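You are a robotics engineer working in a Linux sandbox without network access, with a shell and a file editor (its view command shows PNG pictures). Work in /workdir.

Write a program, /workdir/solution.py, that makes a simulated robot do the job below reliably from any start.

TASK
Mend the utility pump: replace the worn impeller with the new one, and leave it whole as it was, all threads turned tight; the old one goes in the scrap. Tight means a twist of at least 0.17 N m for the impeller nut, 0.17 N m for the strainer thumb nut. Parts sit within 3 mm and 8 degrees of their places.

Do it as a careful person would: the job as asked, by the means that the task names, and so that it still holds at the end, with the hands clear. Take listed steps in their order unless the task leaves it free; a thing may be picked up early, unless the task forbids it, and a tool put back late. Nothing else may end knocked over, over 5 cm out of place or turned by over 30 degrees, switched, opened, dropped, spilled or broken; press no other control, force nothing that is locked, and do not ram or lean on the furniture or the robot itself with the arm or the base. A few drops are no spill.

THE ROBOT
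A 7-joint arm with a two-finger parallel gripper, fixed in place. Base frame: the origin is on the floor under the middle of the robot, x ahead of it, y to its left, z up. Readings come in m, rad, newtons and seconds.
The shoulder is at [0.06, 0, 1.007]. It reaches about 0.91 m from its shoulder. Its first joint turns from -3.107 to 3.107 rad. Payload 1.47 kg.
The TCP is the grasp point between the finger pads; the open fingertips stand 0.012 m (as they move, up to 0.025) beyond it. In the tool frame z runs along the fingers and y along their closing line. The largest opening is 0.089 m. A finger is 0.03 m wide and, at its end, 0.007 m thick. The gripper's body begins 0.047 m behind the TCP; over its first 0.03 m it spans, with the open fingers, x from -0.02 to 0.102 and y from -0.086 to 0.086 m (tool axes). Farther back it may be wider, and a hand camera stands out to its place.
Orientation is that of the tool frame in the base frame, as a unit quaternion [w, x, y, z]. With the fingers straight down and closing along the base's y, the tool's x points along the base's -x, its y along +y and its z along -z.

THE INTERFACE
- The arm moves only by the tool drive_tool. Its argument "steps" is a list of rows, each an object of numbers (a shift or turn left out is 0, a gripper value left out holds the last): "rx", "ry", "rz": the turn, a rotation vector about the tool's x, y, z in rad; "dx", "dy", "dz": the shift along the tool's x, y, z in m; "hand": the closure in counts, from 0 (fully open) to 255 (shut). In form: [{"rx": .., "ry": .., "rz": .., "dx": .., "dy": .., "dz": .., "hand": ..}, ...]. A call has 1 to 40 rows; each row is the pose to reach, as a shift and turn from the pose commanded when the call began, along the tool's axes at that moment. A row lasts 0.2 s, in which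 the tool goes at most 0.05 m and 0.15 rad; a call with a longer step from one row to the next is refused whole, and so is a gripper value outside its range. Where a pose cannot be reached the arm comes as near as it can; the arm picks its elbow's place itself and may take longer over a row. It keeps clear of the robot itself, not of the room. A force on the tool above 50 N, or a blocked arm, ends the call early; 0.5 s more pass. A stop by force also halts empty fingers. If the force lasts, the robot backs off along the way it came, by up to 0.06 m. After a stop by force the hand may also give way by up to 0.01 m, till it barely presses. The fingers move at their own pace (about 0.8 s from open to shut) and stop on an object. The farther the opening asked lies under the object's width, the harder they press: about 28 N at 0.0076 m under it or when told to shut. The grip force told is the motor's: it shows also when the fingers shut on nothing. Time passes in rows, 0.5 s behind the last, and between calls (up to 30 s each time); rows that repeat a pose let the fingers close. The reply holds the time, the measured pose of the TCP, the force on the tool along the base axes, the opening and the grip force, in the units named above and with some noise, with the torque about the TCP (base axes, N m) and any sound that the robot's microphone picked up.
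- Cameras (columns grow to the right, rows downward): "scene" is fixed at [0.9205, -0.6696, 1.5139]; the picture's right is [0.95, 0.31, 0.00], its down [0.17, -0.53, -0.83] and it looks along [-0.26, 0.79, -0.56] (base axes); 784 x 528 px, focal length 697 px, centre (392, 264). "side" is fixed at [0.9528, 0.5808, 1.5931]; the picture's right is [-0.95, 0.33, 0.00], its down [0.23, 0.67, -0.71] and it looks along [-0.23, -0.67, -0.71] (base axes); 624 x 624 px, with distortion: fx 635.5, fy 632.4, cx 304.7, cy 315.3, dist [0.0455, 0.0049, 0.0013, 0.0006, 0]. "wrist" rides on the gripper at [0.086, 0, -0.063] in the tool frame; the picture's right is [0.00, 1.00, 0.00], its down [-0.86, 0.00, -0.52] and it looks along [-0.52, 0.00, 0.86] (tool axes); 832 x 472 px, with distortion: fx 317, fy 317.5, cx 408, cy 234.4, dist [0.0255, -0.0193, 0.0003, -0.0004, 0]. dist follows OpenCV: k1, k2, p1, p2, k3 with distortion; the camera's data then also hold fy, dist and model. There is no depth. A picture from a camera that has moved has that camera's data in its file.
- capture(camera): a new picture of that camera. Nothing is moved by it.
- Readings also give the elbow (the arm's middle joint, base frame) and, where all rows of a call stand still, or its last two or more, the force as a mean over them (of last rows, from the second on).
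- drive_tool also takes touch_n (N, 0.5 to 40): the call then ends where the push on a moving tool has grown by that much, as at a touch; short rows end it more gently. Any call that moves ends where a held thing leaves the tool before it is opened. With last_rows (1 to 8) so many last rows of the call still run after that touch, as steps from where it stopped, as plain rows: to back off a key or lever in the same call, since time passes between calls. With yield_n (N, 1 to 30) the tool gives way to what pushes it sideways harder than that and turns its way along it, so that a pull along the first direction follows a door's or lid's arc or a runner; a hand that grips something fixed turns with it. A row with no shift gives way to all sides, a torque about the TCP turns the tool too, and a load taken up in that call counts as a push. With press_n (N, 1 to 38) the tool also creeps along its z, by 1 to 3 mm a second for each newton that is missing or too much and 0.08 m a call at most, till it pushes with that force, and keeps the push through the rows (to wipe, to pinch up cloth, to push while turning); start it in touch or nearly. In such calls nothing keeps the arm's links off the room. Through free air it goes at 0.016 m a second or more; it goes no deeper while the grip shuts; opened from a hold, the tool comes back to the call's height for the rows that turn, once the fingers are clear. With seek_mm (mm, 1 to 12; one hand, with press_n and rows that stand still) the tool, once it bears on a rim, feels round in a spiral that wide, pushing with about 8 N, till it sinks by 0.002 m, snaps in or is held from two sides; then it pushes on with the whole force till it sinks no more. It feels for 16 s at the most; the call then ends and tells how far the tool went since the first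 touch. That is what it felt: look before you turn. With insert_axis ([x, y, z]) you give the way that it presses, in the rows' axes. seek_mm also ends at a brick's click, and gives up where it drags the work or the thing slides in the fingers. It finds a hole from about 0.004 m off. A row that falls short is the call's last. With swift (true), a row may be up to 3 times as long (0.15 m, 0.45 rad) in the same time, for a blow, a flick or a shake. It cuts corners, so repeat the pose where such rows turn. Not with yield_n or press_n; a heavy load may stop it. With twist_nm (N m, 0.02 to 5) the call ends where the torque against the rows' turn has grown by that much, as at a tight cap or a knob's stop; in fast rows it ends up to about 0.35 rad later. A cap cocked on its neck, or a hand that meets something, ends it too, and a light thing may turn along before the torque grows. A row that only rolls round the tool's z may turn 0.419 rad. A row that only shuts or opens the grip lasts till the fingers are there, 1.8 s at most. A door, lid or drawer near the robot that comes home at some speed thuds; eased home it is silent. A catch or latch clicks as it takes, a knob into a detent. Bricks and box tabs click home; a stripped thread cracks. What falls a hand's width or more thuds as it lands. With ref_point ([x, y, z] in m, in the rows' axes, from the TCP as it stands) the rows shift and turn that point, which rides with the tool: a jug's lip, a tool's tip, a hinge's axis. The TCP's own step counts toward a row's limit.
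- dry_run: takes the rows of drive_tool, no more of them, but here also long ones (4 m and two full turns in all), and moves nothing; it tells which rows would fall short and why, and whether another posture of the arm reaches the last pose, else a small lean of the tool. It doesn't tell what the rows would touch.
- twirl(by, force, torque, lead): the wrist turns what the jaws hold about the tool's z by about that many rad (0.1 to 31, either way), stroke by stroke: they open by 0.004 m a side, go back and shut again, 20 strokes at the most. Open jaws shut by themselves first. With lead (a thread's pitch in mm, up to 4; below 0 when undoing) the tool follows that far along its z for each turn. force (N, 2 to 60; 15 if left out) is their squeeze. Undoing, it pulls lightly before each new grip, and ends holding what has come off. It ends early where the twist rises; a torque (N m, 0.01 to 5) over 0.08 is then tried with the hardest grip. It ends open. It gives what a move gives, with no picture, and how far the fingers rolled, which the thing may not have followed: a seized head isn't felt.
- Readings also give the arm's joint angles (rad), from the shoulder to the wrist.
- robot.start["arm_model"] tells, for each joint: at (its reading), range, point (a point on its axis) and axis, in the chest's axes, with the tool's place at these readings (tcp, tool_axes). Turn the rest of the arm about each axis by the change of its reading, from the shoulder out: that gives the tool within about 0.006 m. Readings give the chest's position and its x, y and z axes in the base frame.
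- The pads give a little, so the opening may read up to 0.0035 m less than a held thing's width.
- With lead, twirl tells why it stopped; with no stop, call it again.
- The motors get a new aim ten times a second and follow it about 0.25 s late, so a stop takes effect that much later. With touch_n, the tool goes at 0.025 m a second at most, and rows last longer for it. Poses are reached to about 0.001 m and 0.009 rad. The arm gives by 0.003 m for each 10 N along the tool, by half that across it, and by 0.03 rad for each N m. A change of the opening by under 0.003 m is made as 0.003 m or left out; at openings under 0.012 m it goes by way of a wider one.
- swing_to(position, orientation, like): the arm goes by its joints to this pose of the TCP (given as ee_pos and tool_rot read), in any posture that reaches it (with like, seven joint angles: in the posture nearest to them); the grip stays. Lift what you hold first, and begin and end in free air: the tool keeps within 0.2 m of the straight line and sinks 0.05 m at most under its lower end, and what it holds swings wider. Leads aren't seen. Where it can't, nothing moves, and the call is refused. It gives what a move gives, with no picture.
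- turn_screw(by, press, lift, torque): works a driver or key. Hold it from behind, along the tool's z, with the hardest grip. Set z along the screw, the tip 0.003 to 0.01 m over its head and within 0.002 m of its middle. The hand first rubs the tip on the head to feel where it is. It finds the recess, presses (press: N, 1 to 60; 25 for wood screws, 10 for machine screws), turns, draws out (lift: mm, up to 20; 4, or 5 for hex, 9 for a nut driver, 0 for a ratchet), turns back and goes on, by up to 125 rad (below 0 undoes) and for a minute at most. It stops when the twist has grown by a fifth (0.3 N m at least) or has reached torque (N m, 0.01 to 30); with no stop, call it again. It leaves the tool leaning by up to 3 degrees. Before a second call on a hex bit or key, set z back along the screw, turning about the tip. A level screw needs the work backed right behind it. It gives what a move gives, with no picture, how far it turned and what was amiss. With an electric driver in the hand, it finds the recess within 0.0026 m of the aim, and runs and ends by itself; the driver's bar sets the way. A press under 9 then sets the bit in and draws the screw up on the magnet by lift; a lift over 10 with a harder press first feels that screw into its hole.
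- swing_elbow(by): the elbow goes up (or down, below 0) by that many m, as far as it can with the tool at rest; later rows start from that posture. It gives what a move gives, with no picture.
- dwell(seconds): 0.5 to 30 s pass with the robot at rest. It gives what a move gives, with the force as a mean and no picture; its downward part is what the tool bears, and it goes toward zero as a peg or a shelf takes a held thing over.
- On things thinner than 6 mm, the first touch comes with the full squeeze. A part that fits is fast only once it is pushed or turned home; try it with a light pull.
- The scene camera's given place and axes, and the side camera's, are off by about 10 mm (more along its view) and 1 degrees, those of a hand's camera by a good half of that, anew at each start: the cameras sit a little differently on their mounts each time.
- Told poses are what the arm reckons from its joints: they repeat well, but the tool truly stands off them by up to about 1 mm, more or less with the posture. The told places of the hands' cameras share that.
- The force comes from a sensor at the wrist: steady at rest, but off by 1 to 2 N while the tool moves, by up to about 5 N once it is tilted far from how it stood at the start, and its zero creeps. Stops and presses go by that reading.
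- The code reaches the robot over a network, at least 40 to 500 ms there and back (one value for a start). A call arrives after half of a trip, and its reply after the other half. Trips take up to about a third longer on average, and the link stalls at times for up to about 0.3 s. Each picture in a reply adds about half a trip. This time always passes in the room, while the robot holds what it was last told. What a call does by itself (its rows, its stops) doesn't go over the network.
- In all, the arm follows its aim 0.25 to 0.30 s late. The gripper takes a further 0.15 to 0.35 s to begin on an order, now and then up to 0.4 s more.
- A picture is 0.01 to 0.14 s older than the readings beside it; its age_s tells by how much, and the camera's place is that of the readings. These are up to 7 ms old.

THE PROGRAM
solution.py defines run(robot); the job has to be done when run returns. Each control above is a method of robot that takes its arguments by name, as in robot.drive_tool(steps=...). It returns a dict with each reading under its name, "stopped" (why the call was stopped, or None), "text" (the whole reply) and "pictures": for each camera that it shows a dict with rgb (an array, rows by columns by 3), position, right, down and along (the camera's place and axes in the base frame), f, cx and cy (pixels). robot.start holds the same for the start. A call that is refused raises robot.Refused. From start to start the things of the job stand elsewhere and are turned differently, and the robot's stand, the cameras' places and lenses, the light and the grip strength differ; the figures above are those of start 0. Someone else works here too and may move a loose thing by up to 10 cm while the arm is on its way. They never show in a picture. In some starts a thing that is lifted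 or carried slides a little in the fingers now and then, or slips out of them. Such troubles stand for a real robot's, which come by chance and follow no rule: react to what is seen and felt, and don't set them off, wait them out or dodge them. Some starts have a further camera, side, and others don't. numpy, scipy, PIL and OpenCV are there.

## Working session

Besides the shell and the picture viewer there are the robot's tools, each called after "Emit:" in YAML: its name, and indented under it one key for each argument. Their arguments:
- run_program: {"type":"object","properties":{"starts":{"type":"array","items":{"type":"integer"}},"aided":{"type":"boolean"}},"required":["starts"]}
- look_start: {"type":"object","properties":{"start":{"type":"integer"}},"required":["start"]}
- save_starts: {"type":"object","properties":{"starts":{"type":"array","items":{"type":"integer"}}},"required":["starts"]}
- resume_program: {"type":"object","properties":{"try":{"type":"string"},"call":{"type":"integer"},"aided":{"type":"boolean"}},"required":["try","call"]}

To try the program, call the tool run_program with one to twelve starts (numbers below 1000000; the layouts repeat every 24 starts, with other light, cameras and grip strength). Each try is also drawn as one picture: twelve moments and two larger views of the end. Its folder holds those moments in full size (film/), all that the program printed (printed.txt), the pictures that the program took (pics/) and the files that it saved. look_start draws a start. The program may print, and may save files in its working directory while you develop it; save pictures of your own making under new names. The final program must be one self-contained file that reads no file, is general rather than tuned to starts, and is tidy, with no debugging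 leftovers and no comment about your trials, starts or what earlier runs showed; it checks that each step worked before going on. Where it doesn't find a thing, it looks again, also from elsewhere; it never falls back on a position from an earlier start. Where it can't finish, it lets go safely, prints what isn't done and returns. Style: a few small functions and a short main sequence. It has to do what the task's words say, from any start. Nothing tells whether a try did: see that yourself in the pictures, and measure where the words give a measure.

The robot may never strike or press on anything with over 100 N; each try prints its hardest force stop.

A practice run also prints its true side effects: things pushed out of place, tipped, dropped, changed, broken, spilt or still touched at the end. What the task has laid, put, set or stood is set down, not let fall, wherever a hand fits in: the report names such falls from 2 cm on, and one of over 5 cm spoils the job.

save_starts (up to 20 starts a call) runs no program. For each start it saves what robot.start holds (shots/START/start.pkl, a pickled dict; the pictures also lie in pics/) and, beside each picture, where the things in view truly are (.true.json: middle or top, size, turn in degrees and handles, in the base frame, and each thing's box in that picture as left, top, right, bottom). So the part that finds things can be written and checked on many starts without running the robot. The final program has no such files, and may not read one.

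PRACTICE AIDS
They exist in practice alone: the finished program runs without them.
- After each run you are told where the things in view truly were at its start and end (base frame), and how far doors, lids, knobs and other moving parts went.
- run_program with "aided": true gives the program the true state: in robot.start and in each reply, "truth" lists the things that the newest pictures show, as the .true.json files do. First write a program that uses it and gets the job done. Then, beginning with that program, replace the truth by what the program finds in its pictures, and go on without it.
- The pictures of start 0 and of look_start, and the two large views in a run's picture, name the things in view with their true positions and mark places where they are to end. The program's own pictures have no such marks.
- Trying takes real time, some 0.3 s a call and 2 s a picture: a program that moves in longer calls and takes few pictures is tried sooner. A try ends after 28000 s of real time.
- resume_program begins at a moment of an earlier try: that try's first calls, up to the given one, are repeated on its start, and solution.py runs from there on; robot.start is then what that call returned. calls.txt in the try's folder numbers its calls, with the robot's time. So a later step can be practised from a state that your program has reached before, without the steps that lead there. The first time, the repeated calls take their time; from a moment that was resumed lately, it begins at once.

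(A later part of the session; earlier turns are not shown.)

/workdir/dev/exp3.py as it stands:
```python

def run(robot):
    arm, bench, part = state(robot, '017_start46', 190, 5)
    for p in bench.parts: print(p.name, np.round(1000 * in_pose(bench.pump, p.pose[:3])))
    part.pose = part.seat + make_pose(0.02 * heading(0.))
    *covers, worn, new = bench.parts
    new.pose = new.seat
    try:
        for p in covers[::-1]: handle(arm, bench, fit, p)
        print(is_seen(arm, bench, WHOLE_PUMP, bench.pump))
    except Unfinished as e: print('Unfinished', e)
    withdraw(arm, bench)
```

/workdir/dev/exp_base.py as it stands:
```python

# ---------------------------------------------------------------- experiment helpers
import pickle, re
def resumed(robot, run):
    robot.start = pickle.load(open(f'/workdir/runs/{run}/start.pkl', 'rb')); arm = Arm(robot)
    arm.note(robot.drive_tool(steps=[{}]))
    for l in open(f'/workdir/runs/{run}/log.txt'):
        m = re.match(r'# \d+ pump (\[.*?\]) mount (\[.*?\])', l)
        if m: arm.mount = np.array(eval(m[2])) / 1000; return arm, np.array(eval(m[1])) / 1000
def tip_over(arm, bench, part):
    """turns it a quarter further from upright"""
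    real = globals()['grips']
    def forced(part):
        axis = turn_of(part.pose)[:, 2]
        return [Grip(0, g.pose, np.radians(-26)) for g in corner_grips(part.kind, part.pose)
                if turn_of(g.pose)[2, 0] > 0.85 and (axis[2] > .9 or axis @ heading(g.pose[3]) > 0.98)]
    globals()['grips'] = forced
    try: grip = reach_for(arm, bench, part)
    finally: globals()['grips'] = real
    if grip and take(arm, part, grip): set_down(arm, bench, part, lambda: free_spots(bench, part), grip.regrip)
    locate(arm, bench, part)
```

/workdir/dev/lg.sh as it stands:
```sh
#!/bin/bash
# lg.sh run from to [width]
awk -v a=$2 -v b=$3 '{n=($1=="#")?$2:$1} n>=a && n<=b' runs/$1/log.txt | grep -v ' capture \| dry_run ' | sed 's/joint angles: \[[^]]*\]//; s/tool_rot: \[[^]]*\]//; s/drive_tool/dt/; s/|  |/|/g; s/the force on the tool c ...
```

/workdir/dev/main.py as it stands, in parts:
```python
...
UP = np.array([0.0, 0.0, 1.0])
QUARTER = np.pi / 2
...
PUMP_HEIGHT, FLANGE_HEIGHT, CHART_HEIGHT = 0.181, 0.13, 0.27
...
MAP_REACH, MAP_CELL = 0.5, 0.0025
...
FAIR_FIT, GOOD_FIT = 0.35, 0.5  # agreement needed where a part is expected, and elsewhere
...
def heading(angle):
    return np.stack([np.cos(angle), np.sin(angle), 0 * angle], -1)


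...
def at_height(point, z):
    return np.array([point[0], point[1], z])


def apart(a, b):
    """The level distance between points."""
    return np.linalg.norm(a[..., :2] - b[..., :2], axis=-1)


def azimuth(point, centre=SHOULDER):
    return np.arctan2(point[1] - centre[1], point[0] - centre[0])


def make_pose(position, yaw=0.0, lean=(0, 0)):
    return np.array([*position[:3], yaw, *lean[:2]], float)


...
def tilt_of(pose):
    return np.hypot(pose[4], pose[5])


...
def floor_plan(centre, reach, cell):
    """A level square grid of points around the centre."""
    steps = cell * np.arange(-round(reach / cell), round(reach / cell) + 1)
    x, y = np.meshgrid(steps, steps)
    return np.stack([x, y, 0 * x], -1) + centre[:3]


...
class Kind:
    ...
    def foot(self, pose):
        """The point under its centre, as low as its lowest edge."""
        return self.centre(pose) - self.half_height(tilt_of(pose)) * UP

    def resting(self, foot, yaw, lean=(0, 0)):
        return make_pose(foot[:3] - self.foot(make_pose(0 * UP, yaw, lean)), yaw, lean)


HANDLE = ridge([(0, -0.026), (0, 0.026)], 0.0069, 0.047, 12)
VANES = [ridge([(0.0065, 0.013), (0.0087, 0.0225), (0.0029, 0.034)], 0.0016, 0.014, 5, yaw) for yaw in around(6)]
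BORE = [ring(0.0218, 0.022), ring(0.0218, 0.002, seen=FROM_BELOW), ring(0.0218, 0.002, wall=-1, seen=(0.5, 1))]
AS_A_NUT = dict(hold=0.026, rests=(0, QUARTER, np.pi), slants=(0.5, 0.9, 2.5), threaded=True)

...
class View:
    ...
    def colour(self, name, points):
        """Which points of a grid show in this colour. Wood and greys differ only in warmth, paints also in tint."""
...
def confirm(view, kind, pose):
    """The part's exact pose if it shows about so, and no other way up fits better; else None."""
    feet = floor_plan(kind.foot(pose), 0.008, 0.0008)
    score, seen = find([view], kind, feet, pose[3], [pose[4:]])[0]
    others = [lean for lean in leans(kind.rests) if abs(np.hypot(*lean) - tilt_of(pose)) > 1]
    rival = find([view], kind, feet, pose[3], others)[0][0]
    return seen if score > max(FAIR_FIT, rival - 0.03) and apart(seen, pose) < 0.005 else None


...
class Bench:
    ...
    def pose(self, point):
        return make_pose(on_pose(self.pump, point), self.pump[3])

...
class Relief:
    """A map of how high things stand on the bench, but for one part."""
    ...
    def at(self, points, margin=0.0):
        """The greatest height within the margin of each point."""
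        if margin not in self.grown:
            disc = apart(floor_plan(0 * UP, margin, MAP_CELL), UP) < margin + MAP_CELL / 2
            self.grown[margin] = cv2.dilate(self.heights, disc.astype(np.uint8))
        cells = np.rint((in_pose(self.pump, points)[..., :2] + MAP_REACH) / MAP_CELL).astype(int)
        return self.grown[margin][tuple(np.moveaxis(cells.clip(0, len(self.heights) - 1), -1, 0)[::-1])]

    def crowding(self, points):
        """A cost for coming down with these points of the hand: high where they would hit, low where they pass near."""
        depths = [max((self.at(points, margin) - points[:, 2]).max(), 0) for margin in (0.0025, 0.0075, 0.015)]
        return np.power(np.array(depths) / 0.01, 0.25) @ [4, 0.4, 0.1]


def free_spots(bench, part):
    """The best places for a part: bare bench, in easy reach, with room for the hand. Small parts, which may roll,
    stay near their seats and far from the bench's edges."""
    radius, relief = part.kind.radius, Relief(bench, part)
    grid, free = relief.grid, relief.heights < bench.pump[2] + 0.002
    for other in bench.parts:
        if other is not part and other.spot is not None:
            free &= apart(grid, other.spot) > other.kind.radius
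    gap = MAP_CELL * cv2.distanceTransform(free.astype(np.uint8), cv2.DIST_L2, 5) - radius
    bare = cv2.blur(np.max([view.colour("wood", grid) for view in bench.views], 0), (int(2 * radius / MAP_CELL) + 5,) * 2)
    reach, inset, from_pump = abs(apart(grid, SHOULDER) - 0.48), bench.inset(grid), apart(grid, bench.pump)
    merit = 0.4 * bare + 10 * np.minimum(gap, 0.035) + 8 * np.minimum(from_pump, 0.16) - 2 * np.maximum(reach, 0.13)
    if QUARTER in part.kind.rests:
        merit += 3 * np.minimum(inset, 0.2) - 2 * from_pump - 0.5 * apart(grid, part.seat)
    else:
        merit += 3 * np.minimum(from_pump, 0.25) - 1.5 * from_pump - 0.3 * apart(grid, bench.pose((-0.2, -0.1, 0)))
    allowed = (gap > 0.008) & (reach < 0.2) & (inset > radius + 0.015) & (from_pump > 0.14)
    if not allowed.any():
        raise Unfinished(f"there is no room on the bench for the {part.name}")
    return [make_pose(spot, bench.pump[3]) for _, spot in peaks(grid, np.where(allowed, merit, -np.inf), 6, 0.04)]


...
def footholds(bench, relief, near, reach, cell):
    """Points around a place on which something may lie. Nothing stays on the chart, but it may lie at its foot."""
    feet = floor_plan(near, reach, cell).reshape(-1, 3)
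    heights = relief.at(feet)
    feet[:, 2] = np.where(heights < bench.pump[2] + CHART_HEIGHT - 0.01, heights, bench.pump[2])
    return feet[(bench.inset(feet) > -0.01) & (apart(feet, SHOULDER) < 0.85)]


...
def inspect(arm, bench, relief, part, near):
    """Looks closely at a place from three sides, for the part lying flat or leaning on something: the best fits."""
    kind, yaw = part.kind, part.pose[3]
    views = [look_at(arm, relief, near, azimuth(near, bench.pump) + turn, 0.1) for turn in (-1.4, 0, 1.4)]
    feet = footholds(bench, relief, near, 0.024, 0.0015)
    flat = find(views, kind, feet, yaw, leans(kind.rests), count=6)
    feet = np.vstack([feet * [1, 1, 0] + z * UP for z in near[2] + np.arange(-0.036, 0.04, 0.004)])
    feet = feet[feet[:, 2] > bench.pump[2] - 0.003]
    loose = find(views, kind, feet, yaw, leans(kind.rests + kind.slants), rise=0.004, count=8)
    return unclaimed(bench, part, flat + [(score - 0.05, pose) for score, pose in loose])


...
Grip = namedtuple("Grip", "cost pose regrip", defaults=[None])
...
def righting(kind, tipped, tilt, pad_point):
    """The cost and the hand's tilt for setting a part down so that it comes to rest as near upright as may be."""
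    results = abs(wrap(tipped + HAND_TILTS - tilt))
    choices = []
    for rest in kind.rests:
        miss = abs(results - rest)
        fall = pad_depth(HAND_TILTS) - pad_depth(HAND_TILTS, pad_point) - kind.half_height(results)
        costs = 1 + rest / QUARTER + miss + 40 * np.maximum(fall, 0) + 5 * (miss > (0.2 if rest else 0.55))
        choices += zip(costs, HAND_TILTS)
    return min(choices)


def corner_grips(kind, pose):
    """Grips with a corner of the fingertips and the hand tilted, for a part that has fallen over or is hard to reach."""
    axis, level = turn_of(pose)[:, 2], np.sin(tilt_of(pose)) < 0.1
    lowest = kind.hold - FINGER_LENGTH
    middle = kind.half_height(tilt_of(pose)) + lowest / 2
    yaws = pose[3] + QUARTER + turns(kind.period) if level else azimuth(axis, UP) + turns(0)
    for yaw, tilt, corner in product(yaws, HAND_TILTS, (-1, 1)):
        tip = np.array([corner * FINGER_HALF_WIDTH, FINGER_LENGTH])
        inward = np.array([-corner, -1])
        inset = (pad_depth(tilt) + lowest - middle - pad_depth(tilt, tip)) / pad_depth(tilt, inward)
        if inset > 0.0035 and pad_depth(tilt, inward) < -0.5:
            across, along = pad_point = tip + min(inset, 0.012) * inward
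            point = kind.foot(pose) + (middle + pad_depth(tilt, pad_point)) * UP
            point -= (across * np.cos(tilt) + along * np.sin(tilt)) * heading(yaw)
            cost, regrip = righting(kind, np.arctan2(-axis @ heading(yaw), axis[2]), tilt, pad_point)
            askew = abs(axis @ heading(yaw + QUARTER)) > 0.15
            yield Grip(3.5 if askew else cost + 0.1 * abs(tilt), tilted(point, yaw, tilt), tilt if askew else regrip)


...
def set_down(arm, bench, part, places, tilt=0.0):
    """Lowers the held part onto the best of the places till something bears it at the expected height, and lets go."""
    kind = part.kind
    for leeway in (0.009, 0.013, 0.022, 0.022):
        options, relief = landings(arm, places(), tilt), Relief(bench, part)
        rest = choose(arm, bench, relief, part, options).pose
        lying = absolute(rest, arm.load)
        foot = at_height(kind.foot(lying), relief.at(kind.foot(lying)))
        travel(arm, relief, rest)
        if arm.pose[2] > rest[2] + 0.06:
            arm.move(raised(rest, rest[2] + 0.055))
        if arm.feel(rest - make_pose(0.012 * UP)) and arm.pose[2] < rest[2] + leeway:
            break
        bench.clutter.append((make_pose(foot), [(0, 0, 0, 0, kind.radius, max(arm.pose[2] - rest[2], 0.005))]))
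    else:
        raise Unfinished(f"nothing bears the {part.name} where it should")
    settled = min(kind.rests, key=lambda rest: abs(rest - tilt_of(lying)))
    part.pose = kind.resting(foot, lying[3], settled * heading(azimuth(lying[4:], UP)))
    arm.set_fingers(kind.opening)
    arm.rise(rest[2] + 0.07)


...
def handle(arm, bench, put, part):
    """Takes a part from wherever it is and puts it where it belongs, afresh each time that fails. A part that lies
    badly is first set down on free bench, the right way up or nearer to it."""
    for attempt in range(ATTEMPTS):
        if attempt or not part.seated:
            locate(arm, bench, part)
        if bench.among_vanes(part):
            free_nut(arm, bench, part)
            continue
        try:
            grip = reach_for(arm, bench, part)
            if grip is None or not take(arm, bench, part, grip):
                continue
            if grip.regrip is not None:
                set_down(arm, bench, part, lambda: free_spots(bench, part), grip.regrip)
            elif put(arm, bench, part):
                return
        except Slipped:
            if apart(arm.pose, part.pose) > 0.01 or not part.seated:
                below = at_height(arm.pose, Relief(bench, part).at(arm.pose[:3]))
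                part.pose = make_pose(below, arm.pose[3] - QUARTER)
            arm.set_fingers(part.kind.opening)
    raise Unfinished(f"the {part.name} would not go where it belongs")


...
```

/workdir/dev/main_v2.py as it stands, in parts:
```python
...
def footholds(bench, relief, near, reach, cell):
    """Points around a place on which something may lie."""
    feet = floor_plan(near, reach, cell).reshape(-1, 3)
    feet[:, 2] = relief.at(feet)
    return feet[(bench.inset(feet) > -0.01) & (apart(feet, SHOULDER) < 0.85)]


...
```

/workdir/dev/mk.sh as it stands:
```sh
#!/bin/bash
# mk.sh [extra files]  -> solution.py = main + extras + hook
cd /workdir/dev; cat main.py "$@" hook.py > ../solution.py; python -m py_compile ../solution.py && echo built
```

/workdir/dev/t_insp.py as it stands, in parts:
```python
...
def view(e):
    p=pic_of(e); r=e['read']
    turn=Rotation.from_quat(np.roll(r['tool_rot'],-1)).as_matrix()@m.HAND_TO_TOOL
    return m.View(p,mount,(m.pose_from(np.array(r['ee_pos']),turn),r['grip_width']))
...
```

View /tmp/a.png

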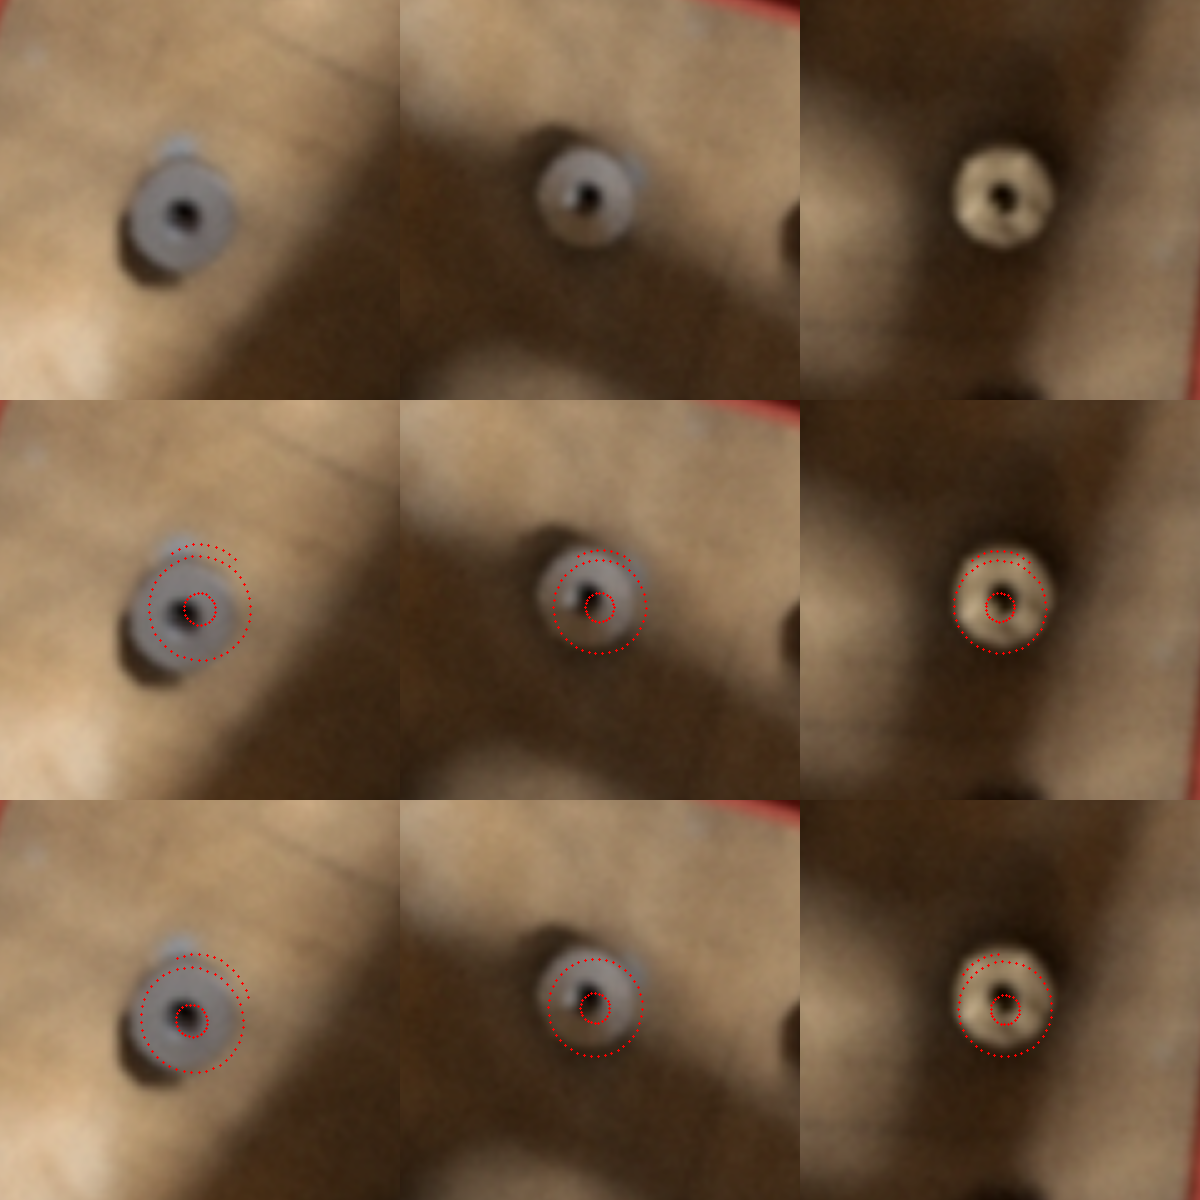

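```bash
cd /workdir; cp dev/main.py dev/main_v3.py; python - <<'EOF'
s=open('dev/main.py').read()
def rep(a,b):
    global s
    assert s.count(a)==1,(s.count(a),a); s=s.replace(a,b)
rep('''        return make_pose(foot[:3] - self.foot(make_pose(0 * UP, yaw, lean)), yaw, lean)
''','''        return make_pose(foot[:3] - self.foot(make_pose(0 * UP, yaw, lean)), yaw, lean)

    def settled(self, pose, z):
        """The nearest pose in which it lies on a flat top of this height."""
        rest = min(self.rests, key=lambda rest: abs(rest - tilt_of(pose)))
        return self.resting(at_height(self.foot(pose), z), pose[3], rest * heading(azimuth(pose[4:], UP)))
''')
rep('''    return seen if score > max(FAIR_FIT, rival - 0.03) and apart(seen, pose) < 0.005 else None''',
'''    favour = 0.1 if tilt_of(pose) > 2.8 else 0.03       # from straight above, an overturned nut looks upright
    return seen if score > max(FAIR_FIT, rival - favour) and apart(seen, pose) < 0.005 else None''')
rep('''    def crowding(self, points):''','''    def ground(self, points):
        """The height at which something comes to lie at each point. Nothing stays on the chart."""
        heights = self.at(points)
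        return np.where(heights < self.pump[2] + CHART_HEIGHT - 0.01, heights, self.pump[2])

    def crowding(self, points):''')
rep('''    """Points around a place on which something may lie. Nothing stays on the chart, but it may lie at its foot."""
    feet = floor_plan(near, reach, cell).reshape(-1, 3)
    heights = relief.at(feet)
    feet[:, 2] = np.where(heights < bench.pump[2] + CHART_HEIGHT - 0.01, heights, bench.pump[2])
''','''    """Points around a place on which something may lie."""
    feet = floor_plan(near, reach, cell).reshape(-1, 3)
    feet[:, 2] = relief.ground(feet)
''')
rep('''    """Looks closely at a place from three sides, for the part lying flat or leaning on something: the best fits."""
    kind, yaw''','''    """Looks closely at a place from three sides, for the part lying flat or leaning on something: the best fits."""
    def grounded(pose):
        flat = kind.settled(pose, relief.ground(kind.foot(pose)))
        return flat if abs(flat[2] - pose[2]) < 0.01 and tilt_of(flat - pose) < 0.0025 / kind.radius else pose

    kind, yaw''')
rep('''[(score - 0.05, pose) for score, pose in loose])''','''[(score - 0.05, grounded(pose)) for score, pose in loose if score])''')
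rep('''    bare = cv2.blur(np.max([view.colour("wood", grid) for view in bench.views], 0), (int(2 * radius / MAP_CELL) + 5,) * 2)
''','''    wood = np.max([view.colour("wood", grid) for view in bench.views], 0)
    bare = cv2.blur(wood, (int(2 * radius / MAP_CELL) + 5,) * 2)
''')
rep('''    if QUARTER in part.kind.rests:
        merit +=''','''    merit -= 0.5 * (relief.at(grid, 0.08) > bench.pump[2] + PUMP_HEIGHT)
    if QUARTER in part.kind.rests:
        merit +=''')
rep('costs = 1 + rest / QUARTER','costs = 2 + rest / QUARTER')
rep('Grip(3.5 if askew','Grip(4.5 if askew')
rep('''"""Grips with a corner of the fingertips and the hand tilted, for a part that has fallen over or is hard to reach."""''',
    '''"""Grips with a corner of the fingertips and the hand tilted, for a part that lies over or is hard to reach."""''')
rep('''    settled = min(kind.rests, key=lambda rest: abs(rest - tilt_of(lying)))
    part.pose = kind.resting(foot, lying[3], settled * heading(azimuth(lying[4:], UP)))
''','''    part.pose = kind.settled(lying, foot[2])
''')
rep('foot = at_height(kind.foot(lying), relief.at(kind.foot(lying)))','foot = at_height(kind.foot(lying), relief.ground(kind.foot(lying)))')
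rep('Relief(bench, part).at(arm.pose[:3]))','Relief(bench, part).ground(arm.pose[:3]))')
open('dev/main.py','w').write(s)
EOF
awk 'length>120{print FILENAME": "FNR}' dev/main.py; cat dev/t_plan.py; cd dev; ./mk.sh exp_base.py exp2.py exp3.py
```

```text
from tl import *
import json
class V:
    def colour(s,n,g): return np.ones(g.shape[:2],np.float32)
class A:
    width=0.04; held=None; pose=None
    def can_reach(s,a,g): return True
ims=[]; t0=time.time()
for s in range(24):
    T=sum([(lambda T:T if isinstance(T,list) else T.get('things',T))(json.load(open(f))) for f in glob.glob(f'/workdir/shots/{s}/pics/*.true.json')],[]); g=lambda n:[t for t in T if t['name']==n][0]
    t=g('strainer foot'); b=Bench(make_pose(at_height(t['centre'],.74),np.radians(t['yaw']))); b.tray=make_pose(at_height(g('scrap')['top'],.74),b.pump[3]); b.views=[V()]
    covers=[Part(n,k,b.pose(q),b.pose(q)) for n,k,q in COVERS]; new=Part('new',IMPELLER,b.pose(IMPELLER_SEAT),tpose(g('new impeller'))); worn=Part('worn',IMPELLER,b.pose(IMPELLER_SEAT),b.pose(IMPELLER_SEAT)); b.parts=covers+[worn,new]
    for p in sorted(covers[:-1],key=lambda p:-p.kind.radius): p.spot=free_spots(b,p)[0]
    im=np.full((270,320,3),255,np.uint8); px=lambda q:tuple(((in_pose(b.pump,q[:3])[:2]*[1,-1]+[.35,.3])*400).astype(int).tolist())
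    arm=A(); arm.pose=over(b.pump[:3]+.2*UP,b.pump[3]+QUARTER); hands=[]
    def put(p,places):
        rel=Relief(b,p); opts=[Grip(.15*r+.03*abs(t),tilted(q[:3]+p.kind.hold*UP,q[3]+QUARTER+t,0)) for (r,q),t in product(enumerate(places),turns(0))]
        gr=choose(arm,b,rel,p,opts); p.pose=make_pose(gr.pose[:3]-p.kind.hold*UP,gr.pose[3]-QUARTER); p.spot=None; hands.append((gr.pose,(255,0,0)))
        c=rel.crowding(on_pose(gr.pose,hand_points(p.kind.opening)))
        if c>0.3: print(s,'put',p.name,'crowd %.2f'%c)
    def pick(p):
        rel=Relief(b,p); gr=choose(arm,b,rel,p,grips(p)); c=rel.crowding(on_pose(gr.pose,hand_points(p.kind.opening)))
        if not p.seated: hands.append((gr.pose,(0,160,0)))
        if (c>0.3 and not p.seated) or gr.regrip is not None or (c>1 and s==0): print(s,'pick',p.name,'crowd %.2f'%c,gr.regrip,'reach %.3f'%apart(gr.pose,SHOULDER))
    for p in covers[:-1]: pick(p); put(p,free_spots(b,p))
    pick(covers[-1]); put(covers[-1],[b.pose(FLANGE_SPOT)]); pick(worn); put(worn,[make_pose(b.tray[:3]+TRAY_FLOOR*UP,b.pump[3])])
    rel=Relief(b,None); H=rel.at(on_pose(b.pump,np.stack([*np.meshgrid(np.arange(320)/400-.35,.3-np.arange(270)/400),np.zeros((270,320))],-1)))-.74
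    im[:]=(255*(1-(H/.27).clip(0,1)**.5*.8))[...,None]
    for p in [new]+covers[::-1]: pick(p); p.pose=p.seat
    cv2.rectangle(im,px(on_pose(b.pump,(-.31,-.27,0))),px(on_pose(b.pump,(.6,.42,0))),(150,100,0))
    for r in (.28,.66): cv2.circle(im,px(SHOULDER),int(r*400),(200,200,200))
    for h,c in hands: cv2.line(im,px(h),px(h[:3]+.1*heading(h[3])),c); cv2.line(im,px(h[:3]-.03*heading(h[3]+1.57)),px(h[:3]+.03*heading(h[3]+1.57)),c)
    cv2.putText(im,str(s),(3,15),0,.5,(0,0,255)); ims.append(im)
tile(ims,6); print(time.time()-t0)
built
```

```bash
cd /workdir/dev; python t_plan.py
```

```text
0 pick right thumb nut crowd 5.87 None reach 0.643
0 pick strainer foot crowd 5.82 None reach 0.620
0 pick filter sleeve crowd 7.04 None reach 0.620
0 pick suction plate crowd 7.04 None reach 0.620
0 pick impeller nut crowd 6.86 None reach 0.620
0 pick worn crowd 7.17 None reach 0.620
147.6623833179474
```

View /tmp/a.png

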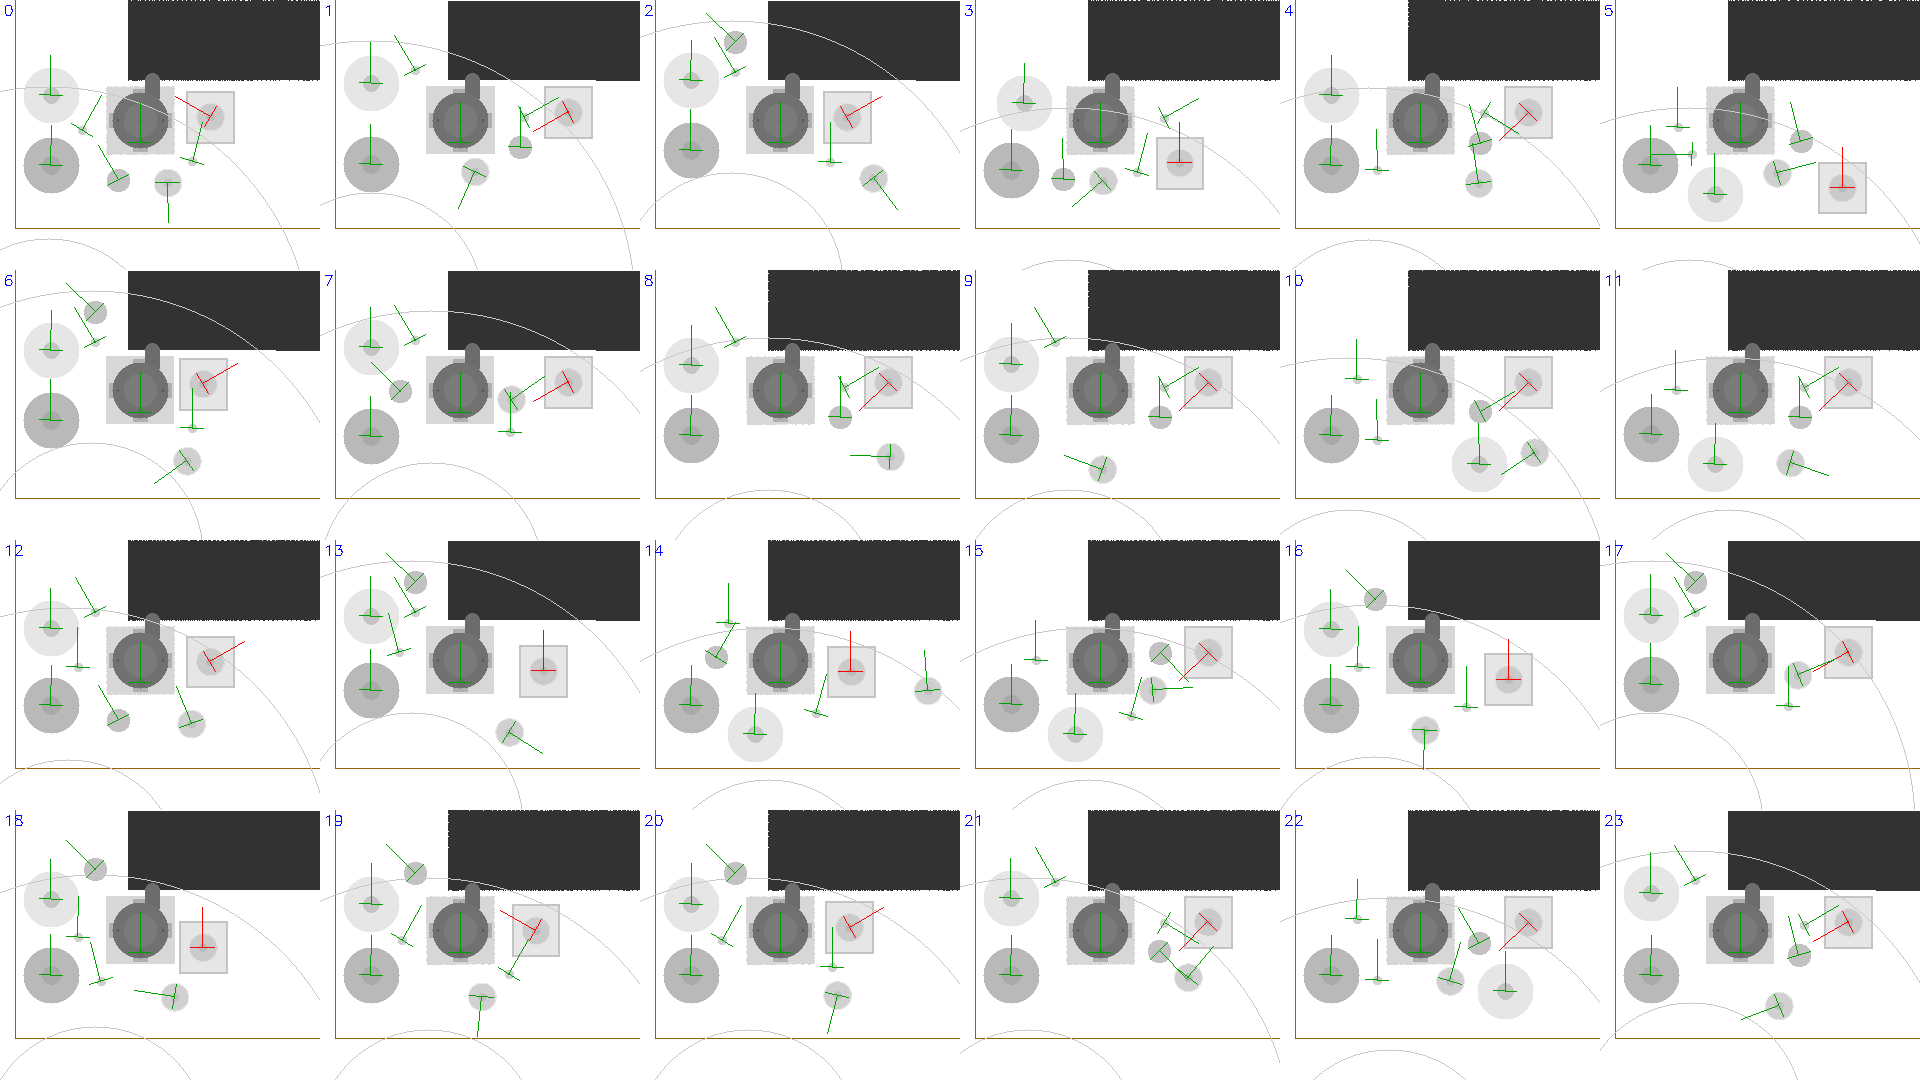

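Emit:
resume_program:
  try: "017_start46"
  call: 195
  aided: true

```text
start 46: the program ran to its end; ended at 2394 s after 498 calls; force stops 1, the hardest at 50 N; side effects: none; picture: runs/035_start46/film.png
truly, at the start (base frame, m): new impeller middle [0.486, 0.211, 0.753], turned -120.0 degrees; suction plate middle [0.523, 0.354, 0.881], turned -45.0 degrees; strainer foot middle [0.523, 0.354, 0.897], turned -45.0 degrees; strainer thumb nut middle [0.484, 0.393, 0.912], turned -45.0 degrees; strainer thumb nut middle [0.563, 0.314, 0.912], turned -45.0 degrees; scrap top [0.728, 0.177, 0.744], turned -45.0 degrees
truly, at the end (base frame, m): new impeller middle [0.524, 0.354, 0.867], turned -104.0 degrees; suction plate middle [0.524, 0.354, 0.881], turned -45.0 degrees; strainer foot middle [0.524, 0.354, 0.897], turned -45.0 degrees; impeller nut middle [0.523, 0.354, 0.887], turned 91.0 degrees; strainer thumb nut middle [0.484, 0.393, 0.912], turned -79.0 degrees; strainer thumb nut middle [0.563, 0.314, 0.912], turned -110.0 degrees; worn impeller middle [0.727, 0.177, 0.757], turned 75.0 degrees; scrap top [0.728, 0.177, 0.744], turned -45.0 degrees; pump leaflet middle [0.863, 0.352, 0.873], turned -34.0 degrees; scrap tray middle [0.728, 0.177, 0.752], turned -45.0 degrees
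left thumb nut [158. -28.   0.]
right thumb nut [129. -72.   0.]
strainer foot [-223. -112.   -0.]
filter sleeve [-158.   28.    0.]
suction plate [ 210. -158.    0.]
impeller nut [  0.  -0. 212.]
worn impeller [269.  20.   4.]
new impeller [  0.  -0. 114.]
True
11 vanes [515.7, 330.8, 867.4] y0 t90@-109 true-est [-2.4, -2.2, -0.4] tilt 98; 71 inspect impeller nut 0.35; 79 inspect impeller nut 0.44; 91 inspect impeller nut 0.32; 106 inspect impeller nut 0.48; 122 inspect impeller nut 0.30; 132 inspect impeller nut 0.28; 145 inspect impeller nut 0.30; 152 inspect impeller nut 0.28; 161 inspect impeller nut 0.25; 168 inspect impeller nut 0.26; 175 inspect impeller nut 0.25; 183 inspect impeller nut 0.18; 193 inspect impeller nut 0.57; 194 choose impeller nut; 225 inspect impeller nut 0.29; 233 inspect impeller nut 0.57; 246 left the tool: impeller nut ['set_down', 'park']; 260 inspect impeller nut 0.26; 268 inspect impeller nut 0.58; 270 choose impell
real 1876 s, cpu 138 s
```

```bash
cd /workdir; dev/lg.sh 035_start46 190 420 300 | grep  '^#\|take\|stopped' | cut -c1-250 | head -90; grep -n 'exceed\|above 50\|force stop' runs/035_start46/log.txt | cut -c1-400
```

```text
# 193 inspect impeller nut 0.57 at [509.7, 328.4, 851.0] -> [507.4, 312.3, 883.7] y46 t180@-90 :: 0.57 [507.4, 312.3, 883.7] y46 t180@-90 / 0.57 [507.4, 312.3, 883.5] y46 t180@-90 true-est [-0.4, -0.3, 0.3] tilt 180
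# 194 choose impeller nut cost 3.34 crowd 0.00 [495.5, 308.9, 896.2] y16 t60@-164 regrip -26
# 199 confirm ok at [507.4, 312.3, 883.7] y46 t180@-90 :: 0.53 [506.5, 312.3, 883.7] y46 t180@-90 / 0.59 [506.2, 312.0, 869.7] y46 t0@-90 true-est [0.5, -0.3, 0.3] tilt 180
# 201 confirm ok at [506.5, 312.3, 883.7] y46 t180@-90 :: 0.57 [507.1, 312.2, 883.7] y46 t180@-90 / 0.61 [506.8, 311.9, 869.7] y46 t0@-90 true-est [-0.1, -0.2, 0.3] tilt 180
203 dt [impeller nut] set_fingers<take<free_nut<handle  :: t: 1417.9 | [0.4951, 0.3091, 0.896] | force: [-0.1, -0.1, 0.6] |  width: 0.0204 | force: 27.5 | 
# 204 choose impeller nut cost 0.06 crowd 0.00 [365.1, 326.8, 769.7] y-75 t26@-75 regrip None
209 dt [impeller nut] feel<set_down<free_nut  :: t: 1429.8 | [0.3653, 0.3265, 0.7691] | force: [-0.4, -0.5, 0.8] |  width: 0.0204 | force: 28.3 | stops so far: 1, the hardest at 50 N | stopped in row 2: the force on the tool passed its limit at 50 N 
# 214 confirm NONE at [361.1, 337.9, 750.4] y166 t90@-255 :: 0.16 [366.5, 339.9, 750.4] y166 t87@-251 / 0.26 [351.0, 344.3, 753.7] y166 t180@-90 true-est [6.7, -18.7, -3.4] tilt 0
# 225 inspect impeller nut 0.29 at [283.2, 290.0, 765.7] -> [280.9, 292.3, 779.7] y166 t180@-90 :: 0.29 [280.9, 292.3, 779.7] y166 t180@-90 / 0.61 [284.9, 286.4, 751.7] y166 t6@-178 true-est [2.1, -6.3, -19.7] tilt 0
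# 233 inspect impeller nut 0.57 at [359.3, 344.7, 739.7] -> [366.0, 326.0, 739.7] y166 t0@-90 :: 0.57 [366.0, 326.0, 739.7] y166 t0@-90 / 0.59 [366.9, 326.4, 740.1] y166 t6@-157 true-est [-0.0, -0.0, 0.3] tilt 0
# 234 choose impeller nut cost 0.00 crowd 0.00 [366.0, 326.0, 765.7] y-104 t0@-90 regrip None
# 238 confirm ok at [366.0, 326.0, 739.7] y166 t0@-90 :: 0.53 [366.2, 326.2, 739.7] y166 t0@-90 / 0.47 [367.8, 328.2, 753.7] y166 t180@-90 true-est [-0.2, -0.2, 0.3] tilt 0
# 240 confirm ok at [366.2, 326.2, 739.7] y166 t0@-90 :: 0.57 [366.3, 326.1, 739.7] y166 t0@-90 / 0.52 [371.8, 337.9, 750.4] y166 t78@-114 true-est [-0.3, -0.1, 0.3] tilt 0
242 dt [impeller nut] set_fingers<take<free_nut<handle  :: t: 1507.1 | [0.3658, 0.3257, 0.7658] | force: [-0.4, -0.5, 0.6] |  width: 0.0216 | force: 28.4 | stops so far: 1, the hardest at 50 N
# 243 choose impeller nut cost 0.00 crowd 0.00 [359.6, 344.7, 766.1] y45 t0@-90 regrip None
246 dt [impeller nut] move<set_down<park  :: t: 1515.1 | [0.3592, 0.3443, 0.8207] | force: [-0.1, -0.4, -0.2] |  width: 0.0 | force: 21.7 | stops so far: 1, the hardest at 50 N | stopped in row 1: the held thing left the tool
# 250 confirm NONE at [359.2, 344.3, 739.7] y-45 t0@-90 :: 0.38 [358.6, 343.2, 739.7] y-45 t0@-90 / 0.43 [354.3, 339.4, 750.4] y-45 t79@43 true-est [1.8, 1.7, 3.3] tilt 55
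# 260 inspect impeller nut 0.26 at [283.3, 289.9, 765.7] -> [283.3, 279.3, 765.7] y-45 t0@-90 :: 0.26 [283.3, 279.3, 765.7] y-45 t0@-90 / 0.57 [284.2, 287.6, 751.5] y-45 t6@-128 true-est [-0.3, 6.7, -19.7] tilt 0
# 268 inspect impeller nut 0.58 at [359.2, 344.3, 739.7] -> [365.1, 350.0, 747.0] y-45 t56@-134 :: 0.31 [367.6, 351.2, 750.4] y-45 t82@-140 / 0.63 [365.1, 350.0, 747.0] y-45 t56@-134 true-est [-0.0, 0.2, -0.9] tilt 55
# 270 choose impeller nut cost 2.25 crowd 0.07 [353.4, 338.0, 766.8] y46 t12@-134 regrip -35
# 275 confirm ok at [365.1, 350.0, 747.0] y-45 t56@-134 :: 0.52 [365.3, 349.8, 747.0] y-45 t58@-135 / 0.43 [363.5, 348.2, 752.1] y-45 t180@-90 true-est [-0.1, 0.4, -0.7] tilt 55
# 277 confirm ok at [365.3, 349.8, 747.0] y-45 t58@-135 :: 0.50 [365.6, 349.8, 747.0] y-45 t57@-136 / 0.37 [359.8, 345.3, 751.9] y-45 t180@-90 true-est [-0.4, 0.3, -0.8] tilt 55
278 dt [impeller nut] feel<reach_for<free_nut  :: t: 1588.2 | [0.3528, 0.3381, 0.7669] | force: [-0.1, -0.1, 0.4] |  width: 0.0372 | force: 0.2 | stops so far: 1, the hardest at 50 N | stopped in row 1: touch
279 dt [impeller nut] set_fingers<take<free_nut<handle  :: t: 1589.8 | [0.3524, 0.3385, 0.7677] | force: [-1.0, 0.3, 2.6] |  width: 0.0204 | force: 28.0 | stops so far: 1, the hardest at 50 N
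# 281 choose impeller nut cost 0.06 crowd 0.10 [360.7, 340.8, 769.8] y-75 t35@-75 regrip None
286 dt [impeller nut] feel<set_down<free_nut  :: t: 1602.3 | [0.3607, 0.3405, 0.7694] | force: [-0.4, -0.6, 1.1] |  width: 0.0204 | force: 28.1 | stops so far: 1, the hardest at 50 N | stopped in row 2: touch
# 291 confirm ok at [359.3, 344.7, 739.7] y-164 t0@-270 :: 0.60 [359.9, 346.8, 739.7] y-164 t0@-90 / 0.48 [359.5, 355.1, 750.4] y-164 t73@-89 true-est [-0.9, -0.8, 0.3] tilt 0
# 292 choose impeller nut cost 0.00 crowd 0.00 [359.9, 346.8, 765.7] y-74 t0@-90 regrip None
# 295 confirm ok at [359.9, 346.8, 739.7] y-164 t0@-90 :: 0.44 [359.9, 345.7, 739.7] y-164 t0@-90 / 0.40 [360.0, 343.2, 753.7] y-164 t180@-90 true-est [-0.9, 0.3, 0.3] tilt 0
# 297 confirm NONE at [359.9, 345.7, 739.7] y-164 t0@-90 :: 0.49 [359.4, 345.6, 739.7] y-164 t0@-90 / 0.54 [357.8, 360.0, 750.4] y-164 t82@-83 true-est [-0.9, 0.3, 0.3] tilt 0
# 297 reach_for FALSE impeller nut
# 300 confirm ok at [359.9, 345.7, 739.7] y-164 t0@-90 :: 0.53 [359.3, 347.3, 739.7] y-164 t0@-90 / 0.50 [359.1, 355.4, 750.4] y-164 t72@-91 true-est [-0.3, -1.3, 0.3] tilt 0
# 302 choose impeller nut cost 0.06 crowd 0.00 [359.3, 347.3, 765.7] y46 t0@-90 regrip None
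# 305 confirm ok at [359.3, 347.3, 739.7] y-164 t0@-90 :: 0.85 [359.5, 345.6, 739.7] y-164 t0@-90 / 0.49 [358.5, 344.5, 753.7] y-164 t180@-90 true-est [-0.5, 0.4, 0.3] tilt 0
# 307 confirm ok at [359.5, 345.6, 739.7] y-164 t0@-90 :: 0.84 [359.7, 345.9, 739.7] y-164 t0@-90 / 0.67 [350.1, 337.2, 750.4] y-164 t77@42 true-est [-0.7, 0.1, 0.3] tilt 0
309 dt [impeller nut] set_fingers<take<free_nut<handle  :: t: 1633.0 | [0.3606, 0.3458, 0.7666] | force: [-0.2, -0.5, -0.1] |  width: 0.0216 | force: 27.8 | stops so far: 1, the hardest at 50 N
# 310 choose impeller nut cost 0.00 crowd 0.00 [360.2, 344.6, 766.4] y45 t0@-90 regrip None
314 dt [impeller nut] feel<set_down<park  :: t: 1640.2 | [0.3605, 0.3453, 0.7663] | force: [-0.6, -0.6, 0.0] |  width: 0.0212 | force: 28.0 | stops so far: 1, the hardest at 50 N | stopped in row 2: touch
# 317 confirm ok at [359.3, 344.7, 739.7] y-165 t0@-270 :: 0.84 [359.8, 344.2, 739.7] y-165 t0@-90 / 0.47 [358.6, 343.1, 753.7] y-165 t180@-90 true-est [-0.8, 0.8, 0.3] tilt 0
# 320 confirm ok at [282.8, 286.5, 739.7] y-45 t0@-90 :: 0.59 [283.0, 286.0, 739.7] y-44 t0@-90 / 0.00 None true-est [-0.0, 0.0, 0.3] tilt 0
# 321 choose worn impeller cost 0.00 crowd 0.00 [283.0, 286.0, 781.2] y46 t0@-90 regrip None
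# 324 confirm ok at [283.0, 286.0, 739.7] y-44 t0@-90 :: 0.61 [283.1, 286.7, 739.7] y-45 t0@-90 / 0.00 None true-est [-0.1, -0.7, 0.3] tilt 0
# 326 confirm ok at [283.1, 286.7, 739.7] y-45 t0@-90 :: 0.61 [283.2, 286.3, 739.7] y-45 t0@-90 / 0.00 None true-est [-0.2, -0.3, 0.3] tilt 0
328 dt [worn impeller] set_fingers<take<free_nut<handle  :: t: 1656.8 | [0.2831, 0.2865, 0.7811] | force: [-0.3, 0.0, 0.4] |  width: 0.0204 | force: 28.0 | stops so far: 1, the hardest at 50 N
# 332 choose worn impeller cost 0.06 crowd 0.00 [727.4, 176.6, 785.4] y165 t0@-90 regrip None
336 dt [worn impeller] feel<set_down<scrap  :: t: 1676.2 | [0.7281, 0.177, 0.7851] | force: [-0.3, -0.5, 0.5] |  width: 0.0204 | force: 27.7 | stops so far: 1, the hardest at 50 N | stopped in row 2: touch
# 339 confirm ok at [728.0, 177.0, 743.7] y75 t0@-90 :: 0.61 [727.6, 176.5, 743.7] y75 t0@-90 / 0.00 None true-est [-0.6, 0.5, 0.3] tilt 0
# 345 confirm ok at [358.0, 549.3, 739.7] y-75 t0@-90 :: 0.68 [357.7, 549.8, 739.7] y-75 t0@-90 / 0.00 None true-est [0.3, -0.8, 0.3] tilt 0
# 346 choose new impeller cost 0.00 crowd 0.00 [357.7, 549.8, 781.2] y15 t0@-90 regrip None
# 349 confirm ok at [357.7, 549.8, 739.7] y-75 t0@-90 :: 0.70 [358.1, 549.4, 739.7] y-75 t0@-90 / 0.00 None true-est [-0.1, -0.4, 0.3] tilt 0
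# 351 confirm ok at [358.1, 549.4, 739.7] y-75 t0@-90 :: 0.61 [358.6, 549.4, 739.7] y-75 t0@-90 / 0.00 None true-est [-0.6, -0.4, 0.3] tilt 0
353 dt [new impeller] set_fingers<take<free_nut<handle  :: t: 1704.1 | [0.3584, 0.5497, 0.781] | force: [-0.3, -0.2, 0.4] |  width: 0.0216 | force: 28.3 | stops so far: 1, the hardest at 50 N
# 356 held [-0.6, -0.4, 0.0, 41.3, -1.6, 4.9] agr 0.52 true-est [-0.1, 0.6, 0.4] tilt 0
358 dt [new impeller] feel<insert<fit  :: t: 1715.0 | [0.5241, 0.354, 0.8951] | force: [-0.3, -0.6, 1.2] |  width: 0.0216 | force: 28.3 | stops so far: 1, the hardest at 50 N | stopped in row 3: touch
# 362 confirm ok at [523.7, 353.4, 853.7] y-45 t0@-90 :: 0.60 [523.9, 354.0, 853.7] y-44 t0@-90 / 0.00 None true-est [0.1, -0.0, 0.3] tilt 0
# 364 confirm ok at [359.8, 344.2, 739.7] y-165 t0@-90 :: 0.60 [360.5, 345.6, 739.7] y-165 t0@-90 / 0.45 [360.0, 353.8, 750.4] y-165 t72@-90 true-est [-1.5, -0.6, 0.3] tilt 0
# 366 choose impeller nut cost 0.06 crowd 0.00 [360.5, 345.6, 765.7] y45 t0@-90 regrip None
# 369 confirm ok at [360.5, 345.6, 739.7] y-165 t0@-90 :: 0.81 [359.8, 344.1, 739.7] y-165 t0@-90 / 0.46 [358.6, 343.0, 753.7] y-165 t180@-90 true-est [-0.8, 0.9, 0.3] tilt 0
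# 371 confirm ok at [359.8, 344.1, 739.7] y-165 t0@-90 :: 0.85 [359.4, 345.0, 739.7] y-165 t0@-90 / 0.68 [349.5, 336.5, 750.4] y-165 t77@41 true-est [-0.4, -0.0, 0.3] tilt 0
373 dt [impeller nut] set_fingers<take  :: t: 1736.3 | [0.36, 0.3447, 0.7655] | force: [-0.4, -0.2, 0.5] |  width: 0.0212 | force: 28.4 | stops so far: 1, the hardest at 50 N
# 376 held [-0.7, -0.3, 0.0, 0.0, -1.9, 23.7] agr 0.76 true-est [0.8, -0.6, -0.2] tilt 0
378 dt [impeller nut] feel<insert<fit  :: t: 1746.0 | [0.5242, 0.354, 0.9135] | force: [-0.9, -1.0, 0.4] |  width: 0.0204 | force: 27.7 | stops so far: 1, the hardest at 50 N | stopped in row 2: touch
379 dt [impeller nut] seek<insert<fit {'press_n': 8, 'seek_mm': 3} :: t: 1752.6 | [0.5237, 0.3539, 0.9109] | force: [-0.7, -0.6, 0.8] |  width: 0.0204 | force: 27.3 | the tool went since the first touch: [-0.0008, -0.0004, -0.003] | stops so far: 1, 
384 twirl [impeller nut] twirl<tighten<fit {'by': 31, 'lead': 1.0, 'force': 30, 'torque': 0.25} :: t: 1916.2 | [0.5235, 0.3536, 0.9054] | force: [-0.4, 0.0, 0.6] |  width: 0.0312 | force: 0.0 | stops so far: 1, the hardest at 50 N | fingers rolled: 3
# 387 confirm ok at [523.7, 353.4, 879.7] y-45 t0@-90 :: 0.67 [523.7, 353.5, 879.7] y-45 t0@-90 / 0.42 [522.4, 352.6, 893.7] y-45 t180@-90 true-est [-0.7, 0.5, 0.3] tilt 0
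# 389 confirm ok at [560.0, 93.0, 740.0] y-45 t0@-90 :: 0.75 [559.5, 93.9, 740.0] y-45 t0@-90 / 0.00 None true-est [0.5, -0.9, 0.0] tilt 0
# 390 choose suction plate cost 0.00 crowd 0.00 [559.5, 93.9, 770.0] y45 t0@-90 regrip None
# 394 confirm ok at [559.5, 93.9, 740.0] y-45 t0@-90 :: 0.78 [560.5, 93.6, 740.0] y-45 t0@-90 / 0.00 None true-est [-0.5, -0.6, 0.0] tilt 0
# 396 confirm ok at [560.5, 93.6, 740.0] y-45 t0@-90 :: 0.71 [560.2, 93.6, 740.0] y-45 t0@-90 / 0.00 None true-est [-0.2, -0.6, 0.0] tilt 0
398 dt [suction plate] set_fingers<take  :: t: 1933.0 | [0.5595, 0.0932, 0.7698] | force: [-0.6, -0.4, 0.4] |  width: 0.0388 | force: 28.6 | stops so far: 1, the hardest at 50 N
# 401 held [0.6, 0.7, 0.0, -4.8, 1.1, 10.2] agr 0.55 true-est [-0.4, 0.2, 0.3] tilt 1
403 dt [suction plate] feel<insert<fit  :: t: 1943.8 | [0.5238, 0.3529, 0.8997] | force: [-0.8, -0.5, 0.7] |  width: 0.0388 | force: 28.2 | stops so far: 1, the hardest at 50 N | stopped in row 3: touch
# 407 confirm ok at [523.7, 353.4, 869.7] y-45 t0@-90 :: 0.75 [524.1, 353.4, 869.7] y-45 t0@-90 / 0.00 None true-est [-0.1, -0.4, 0.3] tilt 0
# 409 confirm ok at [432.0, 485.0, 740.0] y-15 t0@-90 :: 0.73 [432.3, 483.4, 740.0] y-15 t0@-90 / 0.26 [432.2, 483.4, 769.2] y-15 t90@66 true-est [-0.3, 1.6, 0.0] tilt 0
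# 410 choose filter sleeve cost 0.00 crowd 0.00 [432.3, 483.4, 766.0] y75 t0@-90 regrip None
# 414 confirm ok at [432.3, 483.4, 740.0] y-15 t0@-90 :: 0.79 [432.2, 484.7, 740.0] y-15 t0@-90 / 0.29 [434.5, 502.2, 769.2] y-15 t91@-114 true-est [-0.2, 0.3, 0.0] tilt 0
# 416 confirm ok at [432.2, 484.7, 740.0] y-15 t0@-90 :: 0.76 [432.7, 484.6, 740.0] y-15 t0@-90 / 0.42 [438.9, 495.5, 769.2] y-15 t93@-113 true-est [-0.7, 0.4, 0.0] tilt 0
418 dt [filter sleeve] set_fingers<take  :: t: 1963.1 | [0.4325, 0.4842, 0.7662] | force: [-0.2, -0.3, 0.8] |  width: 0.0568 | force: 21.8 | stops so far: 1, the hardest at 50 N
```

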